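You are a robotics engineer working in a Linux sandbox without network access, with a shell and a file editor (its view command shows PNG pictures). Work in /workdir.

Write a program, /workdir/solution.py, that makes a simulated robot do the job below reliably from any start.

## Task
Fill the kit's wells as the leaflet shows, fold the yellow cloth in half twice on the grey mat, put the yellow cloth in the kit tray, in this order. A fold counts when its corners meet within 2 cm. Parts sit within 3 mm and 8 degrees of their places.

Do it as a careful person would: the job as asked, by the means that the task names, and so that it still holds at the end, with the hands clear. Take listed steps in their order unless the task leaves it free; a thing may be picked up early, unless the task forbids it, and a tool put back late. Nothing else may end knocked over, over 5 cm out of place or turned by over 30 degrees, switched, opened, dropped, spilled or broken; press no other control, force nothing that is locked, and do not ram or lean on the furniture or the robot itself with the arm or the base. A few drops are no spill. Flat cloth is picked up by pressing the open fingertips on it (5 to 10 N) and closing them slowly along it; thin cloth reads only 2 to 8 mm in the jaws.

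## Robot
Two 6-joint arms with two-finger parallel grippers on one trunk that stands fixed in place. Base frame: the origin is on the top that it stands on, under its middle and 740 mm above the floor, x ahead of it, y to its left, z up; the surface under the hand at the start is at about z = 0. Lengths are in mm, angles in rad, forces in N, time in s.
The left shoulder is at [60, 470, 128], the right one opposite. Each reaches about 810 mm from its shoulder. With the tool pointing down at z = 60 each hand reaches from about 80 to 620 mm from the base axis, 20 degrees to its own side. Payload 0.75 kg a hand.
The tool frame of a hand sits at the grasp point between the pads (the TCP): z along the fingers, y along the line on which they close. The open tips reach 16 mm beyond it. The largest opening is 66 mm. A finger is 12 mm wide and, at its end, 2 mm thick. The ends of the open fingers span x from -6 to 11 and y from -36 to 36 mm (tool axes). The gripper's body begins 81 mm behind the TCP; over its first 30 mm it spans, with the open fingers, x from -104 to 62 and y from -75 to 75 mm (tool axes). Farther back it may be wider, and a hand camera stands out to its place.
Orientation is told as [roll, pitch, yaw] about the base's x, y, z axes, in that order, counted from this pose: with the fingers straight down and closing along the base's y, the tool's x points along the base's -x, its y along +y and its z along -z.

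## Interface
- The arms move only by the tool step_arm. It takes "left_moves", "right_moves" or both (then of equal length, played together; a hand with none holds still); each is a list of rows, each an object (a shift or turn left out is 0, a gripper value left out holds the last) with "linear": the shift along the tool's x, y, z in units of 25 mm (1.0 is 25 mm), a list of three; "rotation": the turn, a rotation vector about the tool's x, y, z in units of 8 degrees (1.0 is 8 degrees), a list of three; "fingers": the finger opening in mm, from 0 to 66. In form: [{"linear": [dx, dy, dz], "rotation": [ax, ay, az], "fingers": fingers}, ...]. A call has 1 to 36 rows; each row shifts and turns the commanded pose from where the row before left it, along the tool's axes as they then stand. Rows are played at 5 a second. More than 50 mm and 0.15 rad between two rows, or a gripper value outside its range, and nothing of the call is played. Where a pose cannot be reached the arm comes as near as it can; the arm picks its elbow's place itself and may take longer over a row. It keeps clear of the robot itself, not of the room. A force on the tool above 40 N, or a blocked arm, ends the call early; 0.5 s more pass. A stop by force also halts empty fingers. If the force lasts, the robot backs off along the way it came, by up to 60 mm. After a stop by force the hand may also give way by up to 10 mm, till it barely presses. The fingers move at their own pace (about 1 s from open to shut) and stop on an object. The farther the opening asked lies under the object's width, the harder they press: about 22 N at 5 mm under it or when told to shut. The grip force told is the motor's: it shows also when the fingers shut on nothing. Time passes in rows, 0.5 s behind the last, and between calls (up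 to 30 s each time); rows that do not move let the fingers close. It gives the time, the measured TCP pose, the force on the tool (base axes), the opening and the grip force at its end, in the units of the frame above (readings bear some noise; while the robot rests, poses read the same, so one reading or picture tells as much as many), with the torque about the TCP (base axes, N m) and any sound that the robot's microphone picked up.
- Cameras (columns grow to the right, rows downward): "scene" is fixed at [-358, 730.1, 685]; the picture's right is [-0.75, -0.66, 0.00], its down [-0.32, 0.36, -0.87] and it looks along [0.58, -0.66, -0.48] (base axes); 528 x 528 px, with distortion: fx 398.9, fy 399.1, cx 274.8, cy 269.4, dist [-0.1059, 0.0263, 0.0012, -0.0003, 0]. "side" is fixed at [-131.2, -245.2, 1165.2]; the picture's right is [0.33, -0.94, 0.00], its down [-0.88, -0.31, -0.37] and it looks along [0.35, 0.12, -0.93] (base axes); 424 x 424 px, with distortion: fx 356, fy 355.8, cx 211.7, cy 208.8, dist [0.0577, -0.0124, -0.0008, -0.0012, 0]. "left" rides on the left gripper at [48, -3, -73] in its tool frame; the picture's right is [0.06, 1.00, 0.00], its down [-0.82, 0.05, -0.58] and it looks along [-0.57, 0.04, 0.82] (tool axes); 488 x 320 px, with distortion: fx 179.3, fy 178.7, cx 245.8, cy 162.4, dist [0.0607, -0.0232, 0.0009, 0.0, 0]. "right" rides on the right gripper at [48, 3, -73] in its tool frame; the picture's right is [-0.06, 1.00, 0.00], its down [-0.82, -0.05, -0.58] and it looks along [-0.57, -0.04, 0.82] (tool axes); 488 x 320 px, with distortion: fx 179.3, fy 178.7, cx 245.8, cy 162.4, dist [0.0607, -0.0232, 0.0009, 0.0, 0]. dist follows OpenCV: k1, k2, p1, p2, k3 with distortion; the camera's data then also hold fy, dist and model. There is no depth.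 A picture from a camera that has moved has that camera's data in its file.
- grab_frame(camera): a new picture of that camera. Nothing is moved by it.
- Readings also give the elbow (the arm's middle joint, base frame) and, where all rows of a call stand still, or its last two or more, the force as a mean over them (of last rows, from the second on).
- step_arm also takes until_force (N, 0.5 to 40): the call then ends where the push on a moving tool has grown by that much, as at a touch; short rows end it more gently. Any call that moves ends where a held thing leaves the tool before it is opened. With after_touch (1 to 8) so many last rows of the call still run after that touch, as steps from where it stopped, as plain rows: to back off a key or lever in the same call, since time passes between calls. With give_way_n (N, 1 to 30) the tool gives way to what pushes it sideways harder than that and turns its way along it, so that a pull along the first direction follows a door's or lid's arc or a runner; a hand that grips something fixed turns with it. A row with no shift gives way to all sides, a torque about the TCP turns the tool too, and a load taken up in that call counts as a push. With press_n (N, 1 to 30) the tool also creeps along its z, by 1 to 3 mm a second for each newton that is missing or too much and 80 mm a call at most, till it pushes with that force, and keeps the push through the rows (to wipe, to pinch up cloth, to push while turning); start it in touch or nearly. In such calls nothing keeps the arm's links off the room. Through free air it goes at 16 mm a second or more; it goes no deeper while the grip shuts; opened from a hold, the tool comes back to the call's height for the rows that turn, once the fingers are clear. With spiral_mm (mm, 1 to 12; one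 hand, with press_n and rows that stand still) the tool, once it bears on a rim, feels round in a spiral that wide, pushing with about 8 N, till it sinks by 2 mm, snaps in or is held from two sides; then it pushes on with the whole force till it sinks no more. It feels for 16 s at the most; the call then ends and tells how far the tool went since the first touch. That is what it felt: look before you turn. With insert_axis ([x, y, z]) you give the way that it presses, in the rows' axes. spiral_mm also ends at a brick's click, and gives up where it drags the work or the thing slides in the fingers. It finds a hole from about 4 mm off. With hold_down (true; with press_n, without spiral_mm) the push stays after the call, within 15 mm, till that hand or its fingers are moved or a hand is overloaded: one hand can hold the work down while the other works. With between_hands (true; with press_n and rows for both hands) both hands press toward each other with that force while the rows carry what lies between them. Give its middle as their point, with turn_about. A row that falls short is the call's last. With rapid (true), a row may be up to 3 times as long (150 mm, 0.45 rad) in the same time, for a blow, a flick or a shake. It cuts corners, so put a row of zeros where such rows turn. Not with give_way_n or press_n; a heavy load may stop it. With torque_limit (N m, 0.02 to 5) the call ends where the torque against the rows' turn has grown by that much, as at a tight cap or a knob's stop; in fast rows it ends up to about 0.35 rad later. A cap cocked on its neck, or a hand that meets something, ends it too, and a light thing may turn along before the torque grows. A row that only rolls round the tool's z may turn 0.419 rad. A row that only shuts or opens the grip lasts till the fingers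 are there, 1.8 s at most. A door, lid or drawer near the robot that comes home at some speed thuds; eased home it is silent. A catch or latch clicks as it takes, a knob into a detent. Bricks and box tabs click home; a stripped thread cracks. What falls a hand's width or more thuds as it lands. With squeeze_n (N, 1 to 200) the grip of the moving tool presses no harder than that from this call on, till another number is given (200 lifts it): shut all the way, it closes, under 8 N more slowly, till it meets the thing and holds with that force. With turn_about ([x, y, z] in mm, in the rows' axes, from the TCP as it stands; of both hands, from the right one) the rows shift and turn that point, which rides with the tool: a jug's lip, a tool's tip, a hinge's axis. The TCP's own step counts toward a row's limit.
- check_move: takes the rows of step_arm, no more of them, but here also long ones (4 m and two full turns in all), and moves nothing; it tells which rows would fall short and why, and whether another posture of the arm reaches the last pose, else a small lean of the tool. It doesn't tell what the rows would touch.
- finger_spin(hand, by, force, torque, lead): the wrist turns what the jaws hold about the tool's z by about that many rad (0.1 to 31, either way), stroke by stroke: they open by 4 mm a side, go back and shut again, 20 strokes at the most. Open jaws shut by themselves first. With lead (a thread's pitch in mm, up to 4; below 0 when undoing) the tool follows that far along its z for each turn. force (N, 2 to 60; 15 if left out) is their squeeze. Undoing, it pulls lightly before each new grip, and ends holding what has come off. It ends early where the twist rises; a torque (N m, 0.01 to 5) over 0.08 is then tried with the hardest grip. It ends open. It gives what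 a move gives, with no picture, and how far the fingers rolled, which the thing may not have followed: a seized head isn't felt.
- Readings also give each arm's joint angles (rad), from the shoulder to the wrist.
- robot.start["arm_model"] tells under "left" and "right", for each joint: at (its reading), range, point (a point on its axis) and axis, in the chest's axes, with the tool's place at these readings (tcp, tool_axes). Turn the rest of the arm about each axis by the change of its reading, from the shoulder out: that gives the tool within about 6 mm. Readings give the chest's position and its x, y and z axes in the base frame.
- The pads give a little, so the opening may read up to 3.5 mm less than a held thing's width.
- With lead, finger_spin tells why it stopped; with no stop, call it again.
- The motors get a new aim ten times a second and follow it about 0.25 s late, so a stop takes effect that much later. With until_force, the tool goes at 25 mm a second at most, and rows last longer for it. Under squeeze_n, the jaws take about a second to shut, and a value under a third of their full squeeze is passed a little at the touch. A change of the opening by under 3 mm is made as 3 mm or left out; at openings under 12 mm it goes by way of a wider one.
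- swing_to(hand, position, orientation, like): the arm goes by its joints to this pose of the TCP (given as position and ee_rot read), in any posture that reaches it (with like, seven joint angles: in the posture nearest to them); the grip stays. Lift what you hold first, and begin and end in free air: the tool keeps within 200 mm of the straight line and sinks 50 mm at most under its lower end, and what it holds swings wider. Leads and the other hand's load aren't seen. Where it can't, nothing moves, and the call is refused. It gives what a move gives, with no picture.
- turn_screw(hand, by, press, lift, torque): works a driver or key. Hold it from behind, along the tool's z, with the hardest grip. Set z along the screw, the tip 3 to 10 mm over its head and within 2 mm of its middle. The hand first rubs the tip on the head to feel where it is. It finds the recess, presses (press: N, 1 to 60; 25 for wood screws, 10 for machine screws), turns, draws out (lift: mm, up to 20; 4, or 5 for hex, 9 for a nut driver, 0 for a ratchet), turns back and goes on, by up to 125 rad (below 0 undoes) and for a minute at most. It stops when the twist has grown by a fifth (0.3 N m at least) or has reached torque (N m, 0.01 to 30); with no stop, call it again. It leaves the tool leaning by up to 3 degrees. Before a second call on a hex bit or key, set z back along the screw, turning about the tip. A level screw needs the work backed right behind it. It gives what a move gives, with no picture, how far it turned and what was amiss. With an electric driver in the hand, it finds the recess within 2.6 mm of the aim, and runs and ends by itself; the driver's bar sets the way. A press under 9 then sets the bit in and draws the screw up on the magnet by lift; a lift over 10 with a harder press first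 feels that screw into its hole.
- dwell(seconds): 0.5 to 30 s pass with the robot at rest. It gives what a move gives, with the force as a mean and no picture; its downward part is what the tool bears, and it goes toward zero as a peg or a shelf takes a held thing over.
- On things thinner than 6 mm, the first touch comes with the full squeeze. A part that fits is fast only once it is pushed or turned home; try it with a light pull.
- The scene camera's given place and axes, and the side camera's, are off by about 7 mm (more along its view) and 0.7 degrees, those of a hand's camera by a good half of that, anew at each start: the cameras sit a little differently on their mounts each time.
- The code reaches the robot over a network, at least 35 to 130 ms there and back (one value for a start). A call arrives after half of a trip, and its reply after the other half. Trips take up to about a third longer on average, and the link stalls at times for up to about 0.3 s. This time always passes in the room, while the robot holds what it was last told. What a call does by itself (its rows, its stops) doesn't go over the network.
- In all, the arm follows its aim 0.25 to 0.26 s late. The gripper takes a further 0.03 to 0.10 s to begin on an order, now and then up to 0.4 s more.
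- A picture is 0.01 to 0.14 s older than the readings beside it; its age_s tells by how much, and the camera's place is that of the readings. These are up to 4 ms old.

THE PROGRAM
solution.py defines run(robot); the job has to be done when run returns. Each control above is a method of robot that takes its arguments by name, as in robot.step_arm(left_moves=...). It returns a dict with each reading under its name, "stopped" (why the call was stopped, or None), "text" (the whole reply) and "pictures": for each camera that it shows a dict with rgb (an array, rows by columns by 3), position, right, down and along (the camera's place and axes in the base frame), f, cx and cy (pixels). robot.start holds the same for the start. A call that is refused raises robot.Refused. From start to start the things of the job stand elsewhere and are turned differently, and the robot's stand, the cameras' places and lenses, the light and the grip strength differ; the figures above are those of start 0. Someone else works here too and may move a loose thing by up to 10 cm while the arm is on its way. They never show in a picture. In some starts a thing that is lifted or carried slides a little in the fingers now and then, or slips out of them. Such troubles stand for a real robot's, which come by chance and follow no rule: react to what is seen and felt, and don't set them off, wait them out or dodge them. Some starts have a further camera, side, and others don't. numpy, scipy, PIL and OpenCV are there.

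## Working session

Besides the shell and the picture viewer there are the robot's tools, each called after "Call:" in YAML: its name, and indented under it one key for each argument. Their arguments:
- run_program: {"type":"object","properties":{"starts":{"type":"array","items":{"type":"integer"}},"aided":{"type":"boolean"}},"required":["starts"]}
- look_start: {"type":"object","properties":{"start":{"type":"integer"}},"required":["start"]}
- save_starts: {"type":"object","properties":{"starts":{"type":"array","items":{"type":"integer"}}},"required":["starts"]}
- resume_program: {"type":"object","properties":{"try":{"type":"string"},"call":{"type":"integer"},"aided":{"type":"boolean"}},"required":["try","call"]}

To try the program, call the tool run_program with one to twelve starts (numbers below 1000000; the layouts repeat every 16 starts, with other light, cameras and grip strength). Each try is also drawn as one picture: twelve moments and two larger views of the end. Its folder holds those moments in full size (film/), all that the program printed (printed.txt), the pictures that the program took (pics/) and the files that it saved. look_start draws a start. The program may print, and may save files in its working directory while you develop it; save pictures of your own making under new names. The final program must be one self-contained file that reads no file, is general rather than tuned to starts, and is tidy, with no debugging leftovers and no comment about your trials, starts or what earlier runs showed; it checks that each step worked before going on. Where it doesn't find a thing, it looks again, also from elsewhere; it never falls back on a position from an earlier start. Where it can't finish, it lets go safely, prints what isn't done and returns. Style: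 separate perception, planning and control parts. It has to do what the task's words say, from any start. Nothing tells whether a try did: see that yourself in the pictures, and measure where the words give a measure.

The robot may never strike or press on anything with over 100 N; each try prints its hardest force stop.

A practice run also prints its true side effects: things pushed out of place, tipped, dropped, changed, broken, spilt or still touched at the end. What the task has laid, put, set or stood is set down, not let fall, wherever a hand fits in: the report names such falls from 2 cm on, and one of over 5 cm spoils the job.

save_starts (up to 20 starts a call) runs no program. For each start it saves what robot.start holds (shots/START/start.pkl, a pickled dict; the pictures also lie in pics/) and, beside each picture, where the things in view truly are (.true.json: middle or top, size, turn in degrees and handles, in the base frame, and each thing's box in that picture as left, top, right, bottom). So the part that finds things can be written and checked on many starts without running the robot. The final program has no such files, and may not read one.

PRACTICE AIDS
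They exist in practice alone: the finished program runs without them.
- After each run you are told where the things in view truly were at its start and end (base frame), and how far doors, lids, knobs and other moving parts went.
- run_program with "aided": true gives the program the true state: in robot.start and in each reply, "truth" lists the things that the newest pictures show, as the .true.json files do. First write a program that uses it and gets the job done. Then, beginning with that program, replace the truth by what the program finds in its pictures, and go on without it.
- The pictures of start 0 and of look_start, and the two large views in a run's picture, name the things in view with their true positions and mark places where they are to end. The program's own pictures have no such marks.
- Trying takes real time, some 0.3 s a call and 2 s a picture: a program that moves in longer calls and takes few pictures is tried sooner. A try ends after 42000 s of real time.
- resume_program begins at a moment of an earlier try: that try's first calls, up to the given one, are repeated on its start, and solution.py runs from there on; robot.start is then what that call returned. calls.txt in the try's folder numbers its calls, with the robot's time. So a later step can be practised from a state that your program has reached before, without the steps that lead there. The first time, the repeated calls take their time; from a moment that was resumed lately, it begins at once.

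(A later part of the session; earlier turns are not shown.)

```bash
cd /workdir; sed -n 255,440p src/55_cloth_plans.py; cat src/65_grips.py
```

```text
    def __init__(self, arms, scene):
        self.arms, self.scene = arms, scene
        far_edge = grid([132], np.linspace(-170, 170, 12), [5])
        squares = [placed(x, 165, 0) for x in range(255, 210, -5)]
        self.square = next((square for square in squares if room_for(scene, square(far_edge)) > 10), squares[-1])

    def next_moves(self, outline, form, spoilt, tried, made, left_at):
        """Moves that bring the job on from a form of the cloth, or undo it if it is spoilt.

        tried lists the kinds of all moves so far, made those since it was last undone, and left_at is where the fingers last let go.
        """
        if spoilt:
            is_strip = outline.shape()[0][-1] > 0.75 * CLOTH_SIDE
            yield from self.openings(outline) if is_strip else self.peels(outline)
            yield from self.shifts(outline, OPENING_PLACE)
        elif form != SHEET:
            yield from self.second_folds(outline, tried.count("second fold")) if form == STRIP else self.stows(outline)
            yield from self.shifts(outline, (STRIP_PLACES if form == STRIP else PACKET_PLACES)[0](BEHIND_FOLD))
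        elif outline.has_form(SHEET, np.clip(1.5 * (len(made) - 12), 0, 12)):
            yield from self.first_folds(outline)
        if spoilt or form == SHEET:
            yield from self.opening_moves(outline, made, left_at)

    def opening_moves(self, outline, made, left_at):
        pulled, slid, share = in_a_row(made, "pull"), in_a_row(made, "slide"), outline.area / CLOTH_SIDE ** 2
        if (in_a_row(made, "spread") and share > 0.75) or (0 < slid < 3 and share < 0.95):
            way = 1 if made[-1].endswith("near") else -1
            for sign in (1, -1):
                yield from itertools.islice(self.unrollings(outline, sign * way), 1)
        pulls = self.pulls(outline, left_at[-1] if pulled else np.inf)
        if len(made) < 2 or (share > 0.9 and pulled < 4):
            yield from itertools.islice(pulls, 1)
        doubled = share < 0.7 and any(kind.startswith("spread") for kind in made)
        for first, second, sure in edge_options(outline, [] if pulled or slid else left_at)[:5]:
            if (sure and share > 0.4) or pulled >= (3 if doubled else 5):
                LOG("EDGE", sure, [(c.tip[:2], WHICH(c)) for c in (first, second)])
                yield from itertools.islice(self.spreads(outline, [first.tip, second.tip], 2 * doubled if sure else 3), 1)
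        yield from pulls

    def moves(self, kind, stops, middle, gap, force, stiffness=20):
        """The move through these stops, or none if it can't be made."""
        sweeps = plan_sweeps(self.arms, self.scene, stops, gap, stiffness)
        return [Move(kind, sweeps, middle, force)] if sweeps else []

    def drags(self, kind, point, shift, middle):
        """Moves that draw a point of the cloth along under the shut fingertips of either hand."""
        for name, yaw in itertools.product(self.arms, np.array([0, 90, 45, -45]) * DEG):
            yield from self.moves(kind, {name: [Stop(place, heading(yaw), level=True) for place in (point, point + shift)]}, middle, 0, 6)

    def lies_free(self, points, margin):
        """Whether these points are on the mat and clear of all things."""
        return room_for(self.scene, points + margin * Z) > margin and (abs(self.scene.mat.inverse()(points)[:, :2]) <= MAT_HALF[:2] + 1).all()

    def pull_options(self, outline, last):
        """Corners and shifts to draw them outward by, those first that take up most slack and leave the cloth nearest to its place."""
        corners, options = outline.outer_corners(), []
        for index, corner in enumerate(corners):
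            others = np.roll([other.tip for other in corners], -index, 0)[1:]
            spans, full = norm(corner.tip - others), (CLOTH_SIDE - 4) * np.sqrt([1, 2, 1])
            ways = unit(np.linspace(unit(corner.tip - others[0]), unit(corner.tip - others[2]), 9))
            for shift in (ways[:, None] * np.arange(30, 340, 15)[:, None]).reshape(-1, 3):
                goal = corner.tip + shift
                drawn = norm(goal - others)
                tips = np.r_[[goal], goal + np.minimum(drawn, full)[:, None] * unit(others - goal)]
                taken_up = np.minimum(drawn - spans, np.maximum(np.minimum(4 * (full - spans - 6), 1.2 * (full - spans) + 30), 0))
                merit = taken_up @ [1, 0.5, 1] * (0.6 + 0.4 * corner.merit) * (0.4 if norm(corner.tip - last) < 60 else 1)
                (x, y, _), middle = self.square.inverse()([goal, tips.mean(0)])
                merit -= norm(middle * [1, 0.6, 0]) ** 2 / 60 + (abs(x) - 0.75 * abs(y)) ** 2 / 80 + 0.05 * norm(shift)
                if x < 146 and y < 222:
                    options.append((merit, corner, shift, tips))
        for _, corner, shift, tips in sorted(options, key=lambda option: -option[0]):
            trail = np.r_[np.linspace(tips, np.roll(tips, 1, 0), 12).reshape(-1, 3), np.linspace(corner.tip, tips[0], 12)]
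            if room_for(self.scene, trail + 6 * Z) > 6 and self.lies_free(tips[:1], 6):
                yield corner, shift

    def pulls(self, outline, last):
        """Moves that draw a corner outward over the table."""
        for corner, shift in itertools.islice(self.pull_options(outline, last), 0, 90, 3):
            point = outline.foothold(corner.tip, corner.inward, 12)
            if point is not None:
                LOG("PULL", corner.tip, shift, WHICH(corner), round(norm(point - corner.tip)))
                yield from itertools.islice(self.drags("pull", point, shift, self.square(-20 * X)), 1)

    def shifts(self, outline, goal):
        """Moves that draw the folded cloth to a goal by its leading edge."""
        shift = goal - outline.centre
        lead = outline.points[(unit(outline.points - outline.centre) @ shift).argmax()]
        return self.drags("shift", lead - 25 * unit(shift), shift, goal) if norm(shift) > 25 else []

    def spreads(self, outline, tips, layers):
        """Moves that lift the cloth by a pair of corners and lay it out, away from the robot or toward it.

        Where there may be several layers, they skim the top one, a little farther in.
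        """
        inner = np.cross(Z, unit(tips[1] - tips[0]))
        points = [outline.foothold(tip, inner, SPREAD_GAP + 14 * bool(layers)) for tip in tips]
        if any(point is None for point in points) or norm(points[0] - points[1]) < 190:
            return
        options = [("spread away", ("right", "left"), placed(103, 0, 0))]
        options += [("spread near", ("left", "right"), placed(x, y, np.pi)) for x, y in ((-155, 40), (-145, 30), (-130, 30), (-120, 10))]
        for kind, names, place in options:
            pinches = {name: Stop(point + skimming(layers), inner, 15 * DEG * bool(layers)) for name, point in zip(names, points)}
            place = self.square * place
            if unit(pinches["left"].point - pinches["right"].point)[1] > -0.2:
                yield from self.moves(kind, spread_stops(pinches, place), place(-130 * X), SPREAD_GAP, 0 if layers else 5, stiffness=0)

    def unrollings(self, outline, way):
        """Moves that draw the spread cloth away (way 1) or near (-1), so that a tuck in the trailing edge rolls out."""
        edge, _ = line_across(*outline.quad(way * X)[1:3])
        for shift in grid([65, 50], [0, 20, -20, 40, -40, 60, -60], [0]) @ edge.R.T:
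            if self.lies_free(outline.points[::10] + shift, 4):
                stops = [Stop(edge(-25 * X) + step, edge.R[:, 1]) for step in (0, shift)]
                yield from self.moves("slide away" if way > 0 else "slide near", {"left": stops}, outline.centre + shift, 60, 6)

    def openings(self, outline):
        """Moves that spread a strip out again by the corners of its top layer."""
        along = outline.long_way(Y)
        left, right = outline.quad(np.cross(Z, along))[1:3]
        for inset in (26, 40, 12):
            yield from itertools.islice(self.spreads(outline, [left - inset * along, right + inset * along], 2), 1)

    def peels(self, outline):
        """Moves that skim the packet's top layer at its free end and draw it away from the fold, which so rolls open."""
        gate, tray = gate_of(self.scene), self.scene.tray
        end = line_across(*outline.quad(gate.R[:, 0])[[0, 3]])[0]
        in_tray = (abs(tray.inverse()(end(42 * X))) < TRAY_RIM).all()
        start = end([42, 0, TRAY_FLOOR * in_tray]) + skimming(4)
        if in_tray:
            via = [Stop(gate([x, 0, 62]), gate.R[:, 0], 15 * DEG) for x in (40, -25)]
            options = [(via, gate * Pose(x * X)) for x in (-240, -210, -180)]
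        else:
            ways = heading(np.array([80, 72, 88, 64, 96, 110]) * DEG)
            options = [([], placed(*(start + 310 * way)[:2], bearing(-way))) for way in ways if norm(start - OPENING_PLACE) < 140]
            options = [option for option in options if room_for(self.scene, option[1](grid(np.arange(-50, 300, 10), [-80, 80], [8]))) > 8]
        for via, place in options:
            stops = [Stop(start, end.R[:, 0], 15 * DEG), Stop(start + end.R @ [-15, 0, 38], end.R[:, 0], 15 * DEG)] + via
            stops += [Stop(place([x, 0, z]), place.R[:, 0], 15 * DEG) for x, z in ((-25, 45), (0, 10))]
            yield from self.moves("peel", {"right" if in_tray else "left": stops}, place(110 * X), SPREAD_GAP, 0)

    def first_folds(self, outline):
        """Moves that pinch the flat cloth at both ends of its middle line, and lay it down as a strip."""
        line, half = middle_line(outline, X)
        for place in STRIP_PLACES:
            stops = folding_stops(line, {"right": 20 - half, "left": half - 20}, place, STRIP_WAY)
            yield from self.moves("first fold", stops, place(BEHIND_FOLD), FOLD_GAP, 8)

    def second_folds(self, outline, tries):
        """Moves that pinch both layers of the strip at the ends of its middle line, and lay it down as a packet that faces the gate."""
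        line, half = middle_line(outline, outline.long_way(gate_of(self.scene).R[:, 0]))
        heights = {"right": ARCH_TOP, "left": ARCH_PINCHES[tries % len(ARCH_PINCHES)]}
        for place in PACKET_PLACES:
            stops = folding_stops(line * Pose(ARCH_DRAW * Y), {"right": half - ARCH_INSETS["right"], "left": ARCH_INSETS["left"] - half}, place, PACKET_WAY)
            for name, (first, *_) in stops.items():
                stops[name][:1] = [Stop(first.point + shift, first.inner, level=True) for shift in (-ARCH_DRAW * line.R[:, 1], heights[name] * Z)]
            yield from self.moves("second fold", stops, place(BEHIND_FOLD), FOLD_GAP, 8)

    def stows(self, outline):
        """Moves that take the packet by its fold and draw it over the rim into the tray's bay, so low that it never hangs."""
        gate, tray = gate_of(self.scene), self.scene.tray
        way = [Stop(gate([x, 0, z]), -gate.R[:, 0]) for x, z in ((-25, 53), (40, 58))]
        way += [Stop(tray(point), tray.R @ heading(turn * DEG), level=point[2] < 40) for point, turn in
                (((-42, 55, 58), 75), ((-38, -10, 48), 90), ((-34, -42, 30), 90), ((-32, -62, TRAY_FLOOR + 10), 90))]
        tips = outline.quad(gate.R[:, 0])
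        back, edge = (tips[0] + tips[3]) / 2, line_across(*tips[1:3])[0]
        for deeper, force in ((0, 4), (2, 7), (10, 8)):
            point = edge([edge.inverse()(back)[0] + CLASP_REACH + STOW_GAP / 2 - deeper, 0, 0.5])
            point += self.scene.floor_at(point) * Z
            ahead = [stop for stop in way[:-3] if (stop.point - point) @ gate.R[:, 0] > 10] + way[-3:]
            stops = [Stop(point, -edge.R[:, 0], tilt=CLASP_TILT), Stop(point + edge.R @ [5, 0, 30], -edge.R[:, 0])] + ahead
            yield from self.moves("stow", {"right": stops}, at_height(tray(-32 * X), 0), STOW_GAP, force)


def cloth_lookouts(arm, spot, spread):
    """Tool poses from which a hand's camera sees the table round a spot, strip by strip, from as nearly above as it can."""
    toward = np.sign(arm.shoulder[1])
    poses = []
    for x, y in np.array([(-0.45, 0.95), (0.45, 0.3), (-0.45, -0.3), (0.45, -0.95)]) * [spread, toward * spread]:
        target = at_height(spot, 0) + [x, y, 0]
        options = (gaze(arm, target + [0, toward * 70, height] + back * unit((arm.shoulder - target) * [1, 1, 0]), target, -toward * 90 * DEG)
                   for back in (0, 40, -40, 80, -80, 120, 170, 230, 300) for height in (330, 290))
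        poses += itertools.islice((pose for pose in options if arm.margin(arm.joints(pose)) > 0.06), 1)
    return poses


def gaze(arm, eye, spot, yaw):


class Grips:
    """The hands as they drag, pinch, carry and release the cloth."""

    def __init__(self, driver, scene):
        self.driver, self.scene, self.hands = driver, scene, driver.hands

    def park(self, name):
        """Takes a hand out of the other's way; that one gives way first if it has to."""
        try:
            if norm(self.hands[name].goal.p - PARKS[name].p) > 30:
                self.driver.swing(self.scene, name, PARKS[name], FULL_GAP)
        except Hindered:
            for each in (OTHER[name], name):
                self.driver.swing(self.scene, each, PARKS[each], FULL_GAP)

    def approach(self, sweeps):
        """Brings the hands above their first stops."""
        if "right" not in sweeps:
            self.park("right")
        elif norm((self.hands["left"].goal.p - sweeps["right"].poses[0].p)[:2]) < 300:
            self.park("left")
        for name in sorted(sweeps, reverse=True):
            self.driver.swing(self.scene, name, sweeps[name].poses[0].shifted(HOVER * Z), sweeps[name].gap)

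    def hover(self, sweeps, height):
        goals = {name: sweep.poses[0].shifted(height * Z) for name, sweep in sweeps.items()}
        if any(norm(self.hands[name].goal.p - goal.p) > 1 for name, goal in goals.items()) and self.driver.move(goals, speed=120):
            raise Hindered("a hand met something")

    def set_down(self, sweeps, tolerance, force):
        """Presses the fingertips on the cloth with a force; with none, they just stand at their height."""
        above = {name: sweep.poses[0].shifted(12 * Z) for name, sweep in sweeps.items()}
        self.hover(sweeps, 32)
        for name in sweeps:
            self.hands[name].accept()
        if self.driver.move(above, speed=50):
            raise Hindered("a hand met something")
        self.driver.settle(above, tolerance=tolerance, tries=4, upright=0 if force else 1)
        self.driver.move({name: sweep.poses[0] for name, sweep in sweeps.items()}, speed=25)
        LOG("touch", *[f"{name[0]} {(sweep.poses[0].inverse()(self.hands[name].pose(TIP)) - TIP) * [1, -sweep.side, -1]}" for name, sweep in sweeps.items()])
        if force:
            self.driver.press(sweeps, force)
        else:
            self.driver.settle({name: sweep.poses[0] for name, sweep in sweeps.items()}, tolerance=1.6, upright=1.6)
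            LOG("stands", *[f"{name[0]} {self.hands[name].pose(TIP) - sweep.poses[0](TIP)}" for name, sweep in sweeps.items()])

    def drag(self, move):
        """Draws the cloth along under the fingertips."""
        self.set_down(move.sweeps, 3.0, move.force)
        self.driver.move({name: sweep.poses[1] for name, sweep in move.sweeps.items()}, speed=60)
        self.driver.relax()
        self.lift(move.sweeps)

    def lay(self, move):
        """Grasps the cloth, takes it through the stops and lets go."""
        if move.kind == "second fold":
            self.pinch_in_turn(move.sweeps, move.force)
        elif move.kind == "stow":
            self.clasp(move.sweeps, move.force)
        elif move.force:
            self.pinch(move.sweeps, move.force)
        else:
            self.skim(move.sweeps, np.inf if move.kind == "peel" else 3.55)
        SNAP(move.kind + " pinch")
        self.carry(move.sweeps, slice(1, move.summit + 1))
        SNAP(move.kind + " hang")
        self.carry(move.sweeps, slice(move.summit + 1, None))
        self.driver.settle({name: sweep.poses[-1] for name, sweep in move.sweeps.items()}, tolerance=1.5, tries=2, upright=1)
        SNAP(move.kind + " land")
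        self.let_go(move.sweeps, PACKET_DRAW if move.kind == "second fold" else DRAW_OFF)
        SNAP(move.kind + " left")

    def pinch(self, sweeps, force):
        """Presses the open fingertips on the cloth and shuts them along it."""
        self.set_down(sweeps, 1.0, force)
        self.driver.shut_slowly(sweeps)
        self.check_hold(sweeps)

    def skim(self, sweeps, thickest):
        """Shuts the fingers a little lower each time till they have a good hold, which so is on the top layer alone."""
        self.set_down(sweeps, 1.0, 0)
        names = list(sweeps)
        while names:
            self.driver.shut_slowly(names)
            LOG("skim", *[f"{name[0]} z {self.hands[name].pose(hand_points(8))[:, 2].min():.1f} gap {self.hands[name].gap}" for name in names])
            names = [name for name in names if self.hands[name].gap < 1.75 and self.hands[name].goal(TIP)[2] > -2.5]
            if names:
                self.driver.grip({name: sweeps[name].gap for name in names})
                self.driver.move({name: self.hands[name].goal.shifted(-Z) for name in names}, speed=20)
        self.check_hold(sweeps)
        if max(self.hands[name].gap for name in sweeps) > thickest:
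            raise Hindered("a hand has caught more than the top layer")

    def pinch_in_turn(self, sweeps, force):
        """Pinches the closed edge and draws it on, so that the table's drag arches both layers up to the open edge, and shuts on them there."""
        right, left = sweeps["right"], sweeps["left"]
        self.hover(sweeps, 45)
        self.pinch({"right": right}, force)
        raised = right.poses[0].shifted(ARCH_TOP * Z)
        self.driver.move({"right": [raised, right.poses[1]], "left": [self.hands["left"].goal, left.poses[1].shifted(40 * Z)]}, 40, {"left": ARCH_GAP})
        SNAP("tent")
        self.driver.move({"left": left.poses[1]}, speed=50)
        self.driver.settle({"left": left.poses[1]}, tolerance=3, tries=2, upright=1)
        SNAP("tent down")
        self.driver.shut_slowly(["left"])
        self.check_hold(sweeps)

    def clasp(self, sweeps, force):
        """Slides the outer finger along the table under a fold that lies before the inner one, and shuts on it."""
        self.set_down(sweeps, 1.2, 0)
        self.driver.press(sweeps, force, thickness=0)
        SNAP("clasp down")
        self.driver.slide_fingers({name: sweep.side for name, sweep in sweeps.items()}, 0)
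        self.driver.await_shut(sweeps)
        self.check_hold(sweeps)

    def check_hold(self, names):
        self.driver.relax()
        LOG("pinched", *[f"{name[0]} {round(self.hands[name].force[2])}N gap {self.hands[name].gap}" for name in names])
        if min(self.hands[name].gap for name in names) < 0.7:
            raise Hindered("a hand has missed the cloth")

    def carry(self, sweeps, stops):
        """Takes the hands through some of their stops together, to the end even if the cloth slips from one."""
        routes = {name: sweep.poses[stops] for name, sweep in sweeps.items()}
        for _ in range(4):
            if not self.driver.move(routes, speed=105):
                return
            passed = min(np.argmin([norm(pose.p - self.hands[name].pose.p) for pose in route]) for name, route in routes.items())
            routes = {name: route[passed:] for name, route in routes.items()}

    def let_go(self, sweeps, draw):
        """Opens the hands a little and draws them on by some way, so that the pinched ridge leans or falls over as a fold."""
        self.driver.grip({name: self.hands[name].gap + RELEASE_GAP for name in sweeps})
        self.driver.move({name: self.hands[name].goal.shifted(3 * Z - draw * sweep.side * unit(sweep.poses[-1].R[:, 1] * [1, 1, 0]))
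                          for name, sweep in sweeps.items()}, speed=60)
        self.lift(sweeps)

    def give_up(self, sweeps):
        """Smooths out what the hands have pinched, and leaves them clear of it."""
        self.driver.relax()
        holding = [name for name in sweeps if self.hands[name].holds]
        if holding:
            self.driver.slide_fingers(dict.fromkeys(holding, 0), max(sweep.gap for sweep in sweeps.values()) + 4)
        self.lift(sweeps)

    def lift(self, names):
        self.driver.move({name: self.hands[name].goal.shifted(70 * Z) for name in names}, speed=80)
```

```bash
cd /workdir; cat dev/accept.py; cat dev/packets.py | head -60; sed -n 140,190p src/45_find_cloth.py; ls runs/064_start171 runs/061_start251; ls runs | cut -d_ -f1 | uniq -c | tail -28
```

```text
import re,glob,sys,ast
import numpy as np
rows={'second fold':[], 'stow':[]}
for run in sys.argv[1:]:
    for f in sorted(glob.glob(f'runs/{run}_start*/log.txt')):
        for l in open(f):
            m=re.search(r"RESULT (second fold|stow) pairs (\[[^]]*\]) C (\[\[.*?\]\]) (\S+) \| seen (\d+) (\[[^]]*\]) (\S+) (\S+) (\w+)",l)
            if m:
                C=np.array(ast.literal_eval(m[3])); d2=np.linalg.norm((C[:,None]-C)[...,:2],axis=-1).max()
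                rows[m[1]].append((max(ast.literal_eval(m[2])),round(d2),f.split('/')[1],int(m[5]),ast.literal_eval(m[6]),float(m[7]),float(m[8]),m[9]))
for k,v in rows.items():
    print(k,len(v))
    for r in sorted(v):
        if r[0]<45: print('  ',*r)
"""outlines of all second folds with their truth -> /tmp/packets.pkl"""
import sys; sys.path.insert(0,'/workdir/dev')
from orth import *
out=[]
for run in sorted(sum((glob.glob(f'/workdir/runs/{r}_start*') for r in sys.argv[1:]),[])):
    run=run.split('/')[-1]
    try: L,sc,vs=calibrated(run)
    except Exception as e: print(run,e); continue
    off=L['keep']['off']
    for tag,a,b in L['keep'].get('looks',[]):
        if tag=='second fold':
            t=L['calls'][b-1]['truth']['yellow cloth']; C=off(np.array(t['own_corners'])); mid=off(np.array(t['centre'])); V=[v for v in vs if a<=v.index<b]
            if pdist(C).max()<45:
                o=Outline(V,sc,at_height(mid,0),400,2); o.mask=o.unseen=None
                out.append((run,C,o,top(V,C.mean(0),40,.4))); print(run,pdist(C).max().round(1),o.shape()[2].round(1),flush=True)
    del L,vs
pickle.dump(out,open('/tmp/packets.pkl','wb'))
        """The way in which the quad's longer sides run, the one of the two that leads more toward another."""
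        tips = self.quad(X)
        along = unit(max(tips[[1, 2]].sum(0) - tips[[0, 3]].sum(0), tips[[2, 3]].sum(0) - tips[[0, 1]].sum(0), key=norm))
        return along * np.sign(along @ toward)

    def shape(self):
        """The lengths of the quad's sides from the shortest up, how far its corners are from square, and how far the outline strays from it."""
        tips = self.quad(X)
        sides = np.roll(tips, -1, 0) - tips
        beyond = np.cross(self.points[:, None] - tips, unit(sides))[..., 2]
        return np.sort(norm(sides)), np.arcsin(abs((unit(sides) * np.roll(unit(sides), 1, 0)).sum(1)).max()), abs(beyond.max(1)).max()

    def has_form(self, form, slack=0.0):
        """Whether the outline is that of the cloth lying in this form, to within some slack."""
        sides, skew, stray = self.shape()
        least, most, most_skew, most_stray = FORMS[form]
        return (sides > np.subtract(least, slack)).all() and (sides < most).all() and skew < (most_skew + slack / 4) * DEG and stray < most_stray + slack

    def lies_in_bay(self, tray):
        x, y, _ = tray.inverse()(self.points).T
        return -TRAY_RIM[0] < x.min() and x.max() < FOAM_FRONT + 8 and abs(y).max() < TRAY_RIM[1]

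    def has_moved(self, view):
        """Whether a view shows bare table well inside the outline."""
        inside = np.argwhere(cv2.erode(self.mask, np.ones((21, 21)))[::4, ::4])[:, ::-1] * 4
        values, seen = view.lookup(view.yellowness, view.project(self.origin + np.c_[inside, np.zeros(len(inside))]))
        LOG("bare", seen.sum(), (values[seen] < 0.12).sum())
        return (values[seen] < 0.12).sum() > 25 + 0.03 * seen.sum()
runs/061_start251:
cal.pkl
calls.txt
film
film.png
pics
printed.txt
solution.py

runs/064_start171:
calls.txt
film
film.png
log.pkl
log.txt
pics
printed.txt
prog_used.py
solution.py
     11 035
     11 036
     11 037
     11 038
     11 039
     12 040
     12 041
     12 042
     12 043
     12 044
     12 045
      1 047
      1 048
      1 049
      1 050
      1 051
      1 052
      1 053
      1 054
      1 055
      1 056
      1 057
      1 058
     12 059
     12 060
     12 061
     12 063
     12 064
```

```bash
cd /workdir; python3 dev/accept.py 042 043 044 059 060 063 064 2>&1 | cut -c1-150
```

```text
second fold 79
   7 4 042_start186 25 [147, 150, 150, 153] 2.8 3.1 ok
   7 5 042_start184 25 [149, 150, 150, 153] 1.4 1.6 ok
   8 6 063_start256 25 [147, 150, 152, 152] 1.3 3.0 ok
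   9 7 063_start253 25 [146, 149, 151, 152] 2.1 2.5 ok
   9 7 064_start251 25 [147, 150, 152, 154] 3.0 3.2 ok
   10 6 042_start175 25 [147, 148, 150, 152] 1.9 1.6 ok
   10 7 059_start236 25 [148, 153, 153, 154] 2.0 5.9 not
   10 7 059_start237 25 [145, 150, 151, 153] 3.3 4.8 ok
   10 9 060_start249 25 [147, 149, 152, 153] 1.2 1.9 ok
   12 8 059_start234 25 [147, 149, 152, 153] 2.5 3.0 ok
   12 10 059_start228 25 [149, 151, 152, 153] 2.4 3.2 ok
   12 11 059_start235 25 [147, 151, 152, 153] 1.6 3.9 ok
   12 12 043_start187 25 [150, 151, 154, 154] 3.0 4.8 ok
   13 12 064_start254 25 [146, 152, 153, 157] 3.2 6.7 not
   13 13 042_start179 25 [148, 152, 152, 155] 3.5 3.7 ok
   13 13 059_start230 26 [147, 152, 153, 159] 3.2 7.5 not
   14 13 043_start189 25 [147, 150, 151, 154] 1.7 3.1 ok
   14 13 059_start231 25 [150, 152, 152, 152] 1.8 3.7 ok
   14 13 059_start236 25 [146, 150, 153, 153] 2.1 4.4 ok
   14 13 063_start254 26 [148, 151, 154, 159] 5.7 8.7 not
   14 13 064_start203 25 [145, 150, 152, 152] 1.5 3.7 ok
   14 14 063_start171 26 [148, 150, 152, 160] 2.7 6.4 not
   14 14 064_start194 25 [144, 153, 153, 155] 3.9 6.0 not
   15 12 043_start195 25 [149, 149, 153, 153] 1.9 10.0 not
   15 14 059_start230 25 [149, 151, 152, 153] 1.7 4.3 ok
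   15 14 059_start239 25 [147, 149, 151, 158] 2.1 4.0 ok
   16 15 042_start183 25 [146, 151, 152, 153] 2.4 4.0 ok
   16 15 043_start197 25 [146, 150, 150, 154] 3.3 2.7 ok
   16 15 044_start210 25 [145, 148, 151, 154] 2.8 2.5 ok
   16 15 064_start171 26 [145, 153, 154, 160] 4.1 9.6 not
   16 15 064_start180 25 [146, 154, 155, 156] 4.4 9.4 not
   16 16 042_start181 25 [148, 151, 153, 153] 1.9 3.2 ok
   16 16 043_start192 26 [144, 154, 157, 159] 5.0 7.8 not
   16 16 064_start253 25 [147, 150, 152, 154] 2.3 7.7 not
   16 17 063_start194 25 [150, 150, 152, 153] 0.5 2.8 ok
   17 17 059_start238 26 [146, 150, 156, 160] 4.0 7.9 not
   18 17 044_start206 25 [148, 149, 151, 154] 1.9 6.5 ok
   18 17 060_start240 26 [146, 152, 154, 160] 3.6 9.2 not
   18 18 043_start198 25 [148, 148, 152, 156] 1.2 3.6 ok
   18 18 059_start232 25 [146, 151, 153, 154] 4.4 4.9 ok
   19 14 060_start240 25 [148, 150, 152, 152] 2.9 5.0 not
   19 17 042_start176 25 [147, 149, 151, 152] 1.2 2.9 ok
   19 17 060_start243 25 [147, 149, 150, 151] 2.0 3.8 ok
   19 18 044_start199 26 [148, 153, 156, 163] 3.8 9.3 not
   19 18 063_start196 26 [146, 150, 155, 165] 4.7 11.2 not
   19 19 043_start188 26 [145, 151, 152, 162] 3.4 7.8 ok
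   19 20 064_start256 25 [147, 151, 153, 154] 1.6 5.8 not
   20 19 042_start177 25 [145, 150, 151, 155] 2.6 5.9 ok
   21 19 042_start182 26 [150, 151, 152, 158] 2.7 7.3 ok
   21 21 043_start193 25 [147, 147, 151, 160] 3.7 6.0 ok
   21 22 059_start238 25 [150, 152, 152, 152] 2.3 4.3 ok
   22 20 063_start260 26 [146, 155, 156, 162] 4.9 13.9 not
   22 21 042_start185 25 [146, 150, 151, 151] 3.3 3.0 ok
   22 21 063_start203 25 [147, 151, 152, 152] 3.4 4.4 ok
   22 22 060_start241 26 [148, 151, 155, 160] 3.9 9.9 not
   23 23 063_start180 26 [145, 150, 161, 162] 5.6 14.5 not
   24 20 042_start180 25 [146, 151, 151, 155] 2.0 7.0 ok
   25 25 043_start190 26 [142, 153, 159, 164] 7.2 12.9 not
   25 25 064_start260 25 [148, 150, 153, 160] 4.1 8.4 not
   26 26 044_start205 26 [149, 151, 152, 166] 4.1 8.6 not
   29 28 042_start179 26 [144, 149, 158, 166] 7.5 12.7 not
   29 29 042_start178 25 [145, 148, 151, 167] 6.7 9.1 not
   31 30 064_start255 25 [144, 153, 154, 159] 4.8 11.3 not
   31 31 063_start259 27 [143, 153, 161, 171] 7.7 16.0 not
   33 33 059_start233 26 [145, 151, 156, 163] 4.4 12.6 not
   36 36 044_start207 26 [148, 149, 152, 166] 3.4 8.6 not
   39 38 044_start209 26 [139, 151, 156, 181] 9.4 15.4 not
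   39 39 059_start229 26 [144, 152, 160, 163] 6.2 14.0 not
   44 45 060_start242 26 [140, 141, 170, 174] 11.6 19.8 not
stow 27
   5 2 042_start186 24 [147, 148, 149, 150] 1.4 2.3 ok
   7 5 063_start256 24 [146, 148, 148, 149] 1.2 1.9 ok
   8 4 063_start253 24 [146, 146, 149, 151] 2.7 2.3 ok
   9 4 042_start175 24 [146, 147, 148, 149] 1.7 1.8 ok
   9 7 059_start228 25 [148, 148, 150, 151] 1.9 2.4 ok
   9 8 042_start179 25 [147, 149, 149, 150] 1.0 2.0 ok
   10 6 059_start232 25 [146, 149, 149, 151] 1.8 2.5 ok
   10 7 042_start183 24 [147, 148, 148, 150] 1.5 2.1 ok
   10 7 060_start249 25 [148, 148, 149, 150] 0.7 1.7 ok
   10 9 059_start230 24 [146, 147, 147, 152] 1.5 2.4 ok
   10 10 059_start236 25 [147, 148, 150, 151] 2.2 3.0 ok
   11 9 060_start243 25 [145, 148, 151, 153] 2.6 3.0 ok
   11 11 063_start194 25 [148, 148, 150, 152] 1.7 1.9 ok
   12 6 042_start185 24 [146, 147, 147, 149] 1.8 2.4 ok
   12 6 059_start234 24 [146, 146, 147, 149] 2.0 1.6 ok
   12 8 063_start203 25 [145, 149, 150, 152] 3.3 3.7 ok
   12 9 042_start176 25 [147, 148, 150, 150] 2.2 2.0 ok
   12 11 042_start180 24 [145, 146, 150, 152] 2.3 4.0 ok
   12 11 042_start181 25 [146, 149, 150, 150] 1.5 2.6 ok
   12 11 059_start239 25 [146, 149, 149, 153] 1.8 3.1 ok
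   13 9 059_start231 25 [147, 148, 151, 152] 2.1 4.3 ok
   13 13 042_start177 25 [144, 148, 150, 153] 2.6 3.7 ok
   15 13 042_start182 25 [146, 147, 151, 157] 3.2 3.9 ok
   21 21 042_start184 25 [144, 147, 151, 158] 4.7 9.6 not
   22 22 059_start238 25 [146, 149, 149, 152] 1.8 3.9 ok
```

```bash
cd /workdir; ls runs/061_*/cal.pkl; (time python3 dev/replay.py 061_start256 > /tmp/r256.txt 2>&1; cp /tmp/s.png /tmp/s256.png) 2>&1 | grep real; cat /tmp/r256.txt; python3 dev/replay.py 061_start251 > /tmp/r251.txt 2>&1; cp /tmp/s.png /tmp/s251.png; cat /tmp/r251.txt
```

```text
runs/061_start250/cal.pkl
runs/061_start251/cal.pkl
runs/061_start252/cal.pkl
runs/061_start253/cal.pkl
runs/061_start254/cal.pkl
runs/061_start255/cal.pkl
runs/061_start256/cal.pkl
runs/061_start257/cal.pkl
runs/061_start258/cal.pkl
runs/061_start259/cal.pkl
runs/061_start260/cal.pkl
runs/061_start261/cal.pkl
real	0m20.260s
0 [119 158s] l 4 [144  58] 31 [118 176 181 244] 33.4 46.2 []
1 [135 181s] l 4 [264 211] 75 [164 291 305 319] 24.4 9.6 []
2 [151 203s] l 4 [214 113] 88 [248 276 301 305] 20.6 22.1 []
3 [180 258s] l 4 [258 158] 86 [262 265 293 293] 0.9 16.5 []
4 [196 279s] l 4 [211 161] 95 [287 292 293 296] 1.1 3.0 [0]
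5 [223 333s] l 4 [203 115] 49 [145 149 292 301] 2.4 4.5 [1]
6 [256 395s] l 4 [210  99] 25 [148 150 151 157] 2.3 4.0 [2]
7 [286 431s] r 4 [  97 -221] 24 [142 146 147 155] 3.9 6.9 []
8 [308 465s] l 4 [193  37] 40 [122 151 243 306] 41.4 21.2 []
9 [346 551s] l 4 [198 213] 82 [250 271 273 292] 5.0 20.6 []
10 [362 572s] l 4 [244 203] 92 [283 287 288 299] 2.3 6.5 []
11 [378 592s] l 4 [183 206] 94 [286 292 292 296] 1.4 5.2 []
12 [394 614s] l 4 [244 203] 94 [288 288 291 297] 1.1 4.9 [0]
13 [420 666s] l 4 [201 118] 48 [146 148 288 300] 2.7 5.8 [1]
14 [452 732s] l 4 [204  94] 25 [145 152 154 156] 3.7 6.6 []
15 [485 783s] l 4 [269 339] 40 [127 163 231 295] 45.9 45.0 []
16 [501 802s] l 4 [243 168] 48 [143 145 295 298] 1.4 4.3 [1]
17 [535 869s] l 4 [144 194] 46 [ 91 180 284 292] 13.4 35.0 []
18 [551 894s] l 4 [267  61] 47 [134 155 291 293] 2.9 16.2 []
19 [575 937s] l 4 [272  53] 46 [132 163 270 304] 11.3 11.8 []
20 [591 959s] l 4 [337 233] 47 [120 183 279 282] 9.1 13.8 []
21 [607 983s] l 4 [225 125] 74 [190 271 289 305] 28.7 30.8 []
22 [623 1005s] l 4 [277  98] 79 [195 295 298 308] 22.7 17.7 []
23 [652 1061s] l 4 [198 209] 83 [253 260 291 294] 4.2 18.7 []
24 [668 1082s] l 4 [241 209] 90 [243 286 300 303] 13.7 28.2 []
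25 [684 1102s] l 4 [183 207] 93 [289 291 293 293] 2.3 17.6 []
26 [700 1123s] l 4 [242 210] 93 [288 292 292 294] 2.6 17.6 []
27 [716 1144s] l 4 [279 154] 94 [288 293 295 295] 2.0 15.2 []
28 [732 1163s] l 4 [247 190] 95 [290 292 295 296] 1.4 15.1 []
29 [748 1184s] l 4 [277 144] 95 [292 293 294 295] 0.6 14.5 []
30 [764 1201s] l 4 [253 175] 95 [290 293 295 296] 1.5 13.8 []
31 [792 1254s] l 4 [205 196] 84 [259 263 292 295] 2.4 17.2 []
32 [808 1275s] l 4 [249 192] 94 [287 293 294 294] 2.1 17.4 []
33 [824 1296s] l 4 [189 198] 94 [291 292 294 295] 1.6 16.1 []
34 [853 1350s] l 4 [203 116] 48 [146 148 290 307] 3.9 6.1 [1]
35 [883 1411s] l 4 [203 101] 25 [146 147 156 157] 0.3 7.8 []
36 [917 1477s] l 4 [262 350] 41 [108 170 260 284] 37.6 45.4 []
37 [933 1497s] l 4 [238 166] 48 [146 146 300 301] 5.7 16.8 []
38 [966 1573s] l 4 [148 195] 36 [115 132 249 277] 14.1 28.7 []
39 [982 1596s] l 4 [292  38] 41 [113 160 257 298] 17.2 24.0 []
40 [1016 1665s] l 4 [197 199] 84 [261 264 290 293] 1.9 15.9 []
41 [1032 1686s] l 4 [241 196] 93 [290 290 293 294] 0.2 16.2 []
42 [1048 1707s] l 4 [180 195] 94 [289 291 294 295] 0.5 15.9 []
43 [1064 1728s] l 4 [241 194] 93 [288 291 294 295] 0.7 15.7 []
44 [1080 1754s] l 4 [271 142] 94 [291 292 293 297] 0.7 14.8 []
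45 [1096 1773s] l 4 [242 184] 95 [290 293 295 295] 0.8 13.8 []
46 [1112 1790s] l 4 [256 161] 95 [292 292 294 295] 0.6 14.1 []
47 [1128 1808s] l 4 [234 187] 95 [289 293 295 296] 1.4 13.8 []
48 [1156 1866s] l 4 [210 204] 85 [260 263 293 295] 1.1 14.1 []
49 [1172 1886s] l 4 [256 201] 94 [289 291 293 294] 0.8 13.7 []
50 [1188 1907s] l 4 [196 204] 95 [291 293 293 294] 0.6 13.5 []
51 [1204 1928s] l 4 [257 202] 94 [290 292 294 294] 0.7 14.0 []
52 [1220 1950s] l 4 [220 133] 94 [290 291 292 295] 1.6 13.3 []
53 [1247 2004s] l 4 [206 115] 49 [147 147 295 307] 2.4 6.3 [1]
54 [1278 2076s] l 4 [200  95] 25 [147 148 152 157] 2.2 3.6 [2]
55 [1303 2109s] r 4 [  93 -221] 24 [146 147 149 153] 1.8 2.1 [2]
0 [118 159s] l 4 [172  41] 21 [ 67 150 168 209] 38.1 42.3 []
1 [134 181s] l 4 [294 212] 67 [207 225 302 307] 24.0 17.1 []
2 [150 202s] l 4 [228 101] 95 [289 289 294 296] 2.3 2.3 [0]
3 [176 247s] l 4 [202 116] 49 [147 147 297 297] 0.3 3.0 [1]
4 [207 307s] l 4 [204 105] 27 [141 146 169 176] 11.7 18.9 []
5 [233 348s] l 4 [264 326] 43 [113 160 255 304] 32.8 40.9 []
6 [249 368s] l 4 [238 160] 48 [142 147 294 310] 5.5 11.6 []
7 [280 420s] l 4 [235 157] 48 [142 145 290 310] 4.2 13.6 [1]
8 [319 509s] l 4 [202 199] 80 [238 243 306 310] 25.1 19.5 []
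9 [335 531s] l 4 [250 182] 81 [211 280 281 305] 22.4 29.4 []
10 [351 551s] l 4 [198 196] 86 [238 284 302 304] 16.9 20.6 []
11 [367 573s] l 4 [256 178] 85 [212 298 300 307] 21.5 24.4 []
12 [393 621s] l 4 [202 198] 90 [260 287 292 297] 6.0 26.5 []
13 [409 642s] l 4 [254 193] 95 [286 295 295 295] 0.9 10.7 []
14 [425 663s] l 4 [195 194] 95 [290 293 295 295] 0.3 6.1 [0]
15 [452 715s] l 4 [202 115] 48 [145 149 292 298] 2.5 5.6 [1]
16 [485 778s] l 4 [227 107] 31 [132 145 171 200] 24.9 43.7 []
17 [518 833s] l 4 [289 315] 44 [134 157 252 278] 22.1 18.9 []
18 [534 852s] l 4 [231 149] 47 [136 142 274 293] 14.4 25.6 []
19 [571 941s] l 4 [187 188] 76 [216 262 279 296] 8.8 11.4 []
20 [587 962s] l 4 [233 191] 86 [260 274 285 292] 2.5 6.2 []
21 [603 982s] l 4 [174 188] 85 [264 269 289 291] 1.1 15.8 []
22 [619 1004s] l 4 [222 192] 94 [288 291 294 296] 1.9 15.3 []
23 [635 1030s] l 4 [256 218] 96 [292 295 295 296] 1.1 9.1 [0]
24 [662 1082s] l 4 [201 116] 49 [147 148 296 300] 1.0 7.3 [1]
25 [695 1139s] l 4 [214  96] 26 [145 150 163 166] 8.9 20.6 []
26 [723 1176s] l 4 [279 323] 42 [147 160 231 317] 43.2 22.9 []
27 [739 1196s] l 4 [232 155] 46 [121 157 290 325] 16.7 18.6 []
28 [775 1272s] l 4 [133 196] 57 [130 238 254 342] 35.5 21.2 []
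29 [791 1294s] l 4 [272  53] 48 [109 160 295 313] 11.3 31.9 []
30 [807 1315s] l 4 [345 226] 48 [111 153 299 317] 8.8 30.7 []
31 [823 1339s] l 4 [207  75] 49 [ 98 170 290 310] 19.2 48.3 []
32 [876 1450s] l 4 [201 195] 80 [239 259 286 290] 6.8 20.2 []
33 [892 1470s] l 4 [247 191] 89 [265 287 292 299] 10.0 11.5 []
34 [908 1491s] l 4 [191 197] 89 [252 286 298 310] 13.7 15.4 []
35 [924 1512s] l 4 [245 190] 93 [286 290 291 297] 4.0 15.3 []
36 [940 1533s] l 4 [215 126] 95 [290 291 295 296] 2.4 12.8 []
37 [956 1551s] l 4 [258 171] 96 [293 294 295 295] 1.4 12.4 []
38 [972 1572s] l 4 [248 150] 96 [293 293 295 297] 1.2 12.7 []
39 [988 1589s] l 4 [262 168] 96 [292 294 295 296] 1.2 9.3 [0]
40 [1016 1643s] l 4 [204 105] 48 [146 148 297 304] 1.7 13.0 [1]
41 [1050 1718s] l 4 [207  97] 26 [144 152 159 165] 5.5 18.2 []
42 [1085 1774s] l 4 [214 101] 26 [145 147 157 180] 11.1 24.6 []
43 [1115 1816s] l 4 [279 332] 40 [127 158 255 301] 31.7 15.1 []
44 [1131 1836s] l 4 [237 155] 47 [135 150 287 331] 10.6 18.2 []
45 [1170 1915s] l 4 [203 184] 84 [239 274 292 294] 7.4 9.8 []
46 [1186 1936s] l 4 [249 176] 93 [282 290 290 297] 4.7 10.6 []
47 [1202 1956s] l 4 [194 183] 91 [258 290 297 306] 10.9 16.8 []
48 [1218 1977s] l 4 [249 172] 94 [290 290 292 295] 1.9 14.9 []
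49 [1234 1998s] l 4 [216 120] 95 [291 293 294 297] 1.1 12.1 []
50 [1250 2017s] l 4 [262 186] 96 [293 294 294 296] 0.5 10.2 [0]
51 [1280 2069s] l 4 [206 116] 49 [148 148 294 300] 2.0 5.1 [1]
52 [1314 2140s] l 4 [201  93] 25 [146 150 150 152] 1.4 4.4 [2]
53 [1343 2176s] r 4 [  93 -222] 24 [147 148 148 150] 1.8 3.2 [2]
```

```bash
cd /workdir; for n in 250 252 253 254 255 257 258 259 260 261; do echo $n; done | xargs -P2 -I{} sh -c 'python3 dev/replay.py 061_start{} > /tmp/r{}.txt 2>&1'; for n in 250 252 253 254 255 257 258 259 260 261; do echo "== $n ($(wc -l < /tmp/r$n.txt) looks)"; awk '{for(i=1;i<=NF;i++) if($i ~ /^[0-9]+\]$/ && $(i+1) ~ /^[0-9]+$/){ if ($(i+1)>=23 && $(i+1)<=32) print; break}}' /tmp/r$n.txt; done
```

```text
== 250 (21 looks)
8 [293 441s] l 4 [209  98] 25 [143 151 154 155] 3.0 5.1 []
19 [585 956s] l 4 [202 100] 25 [147 150 151 153] 2.4 4.5 [2]
== 252 (10 looks)
0 [122 167s] l 4 [141 118] 24 [ 81 155 200 200] 35.2 60.1 []
8 [289 435s] l 4 [197  98] 25 [145 150 152 153] 4.5 5.3 []
== 253 (9 looks)
0 [113 148s] l 4 [194  61] 24 [ 89 151 198 202] 31.5 66.4 []
7 [266 396s] l 4 [195  98] 25 [150 150 151 154] 2.0 3.0 [2]
== 254 (13 looks)
0 [129 159s] l 4 [153  61] 28 [ 93 187 196 206] 22.2 44.8 []
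5 [238 344s] l 4 [200  93] 26 [149 152 153 156] 4.1 5.5 []
11 [398 617s] l 4 [193 100] 25 [147 151 152 155] 2.1 3.7 [2]
== 255 (9 looks)
0 [128 168s] l 4 [185  96] 24 [150 152 154 162] 13.3 49.9 []
7 [283 428s] l 4 [207  94] 25 [148 150 152 153] 2.7 4.3 [2]
== 257 (25 looks)
0 [128 177s] l 4 [177  97] 24 [ 87 144 187 190] 36.0 19.2 []
7 [282 434s] l 4 [200  92] 25 [148 149 154 154] 4.5 5.6 []
17 [512 802s] l 4 [202  98] 26 [149 152 153 155] 2.9 7.3 []
23 [679 1102s] l 4 [199 100] 25 [148 150 151 154] 1.4 4.7 [2]
== 258 (16 looks)
0 [138 176s] l 4 [242  85] 23 [ 72 153 186 220] 33.0 58.2 []
14 [413 613s] l 4 [202 100] 25 [148 152 153 154] 1.1 4.0 [2]
== 259 (17 looks)
7 [274 416s] l 4 [208  99] 26 [147 151 155 164] 4.3 12.2 []
15 [478 776s] l 4 [203  97] 25 [149 150 153 153] 0.8 5.0 [2]
== 260 (15 looks)
0 [118 152s] l 4 [175  93] 29 [105 170 189 226] 24.3 48.7 []
4 [211 304s] l 4 [227 100] 29 [143 144 167 185] 18.3 33.4 []
13 [417 668s] l 4 [201  95] 25 [149 150 152 153] 2.2 3.9 [2]
== 261 (12 looks)
10 [377 614s] l 4 [201  94] 25 [148 151 152 153] 2.8 3.0 [2]
```

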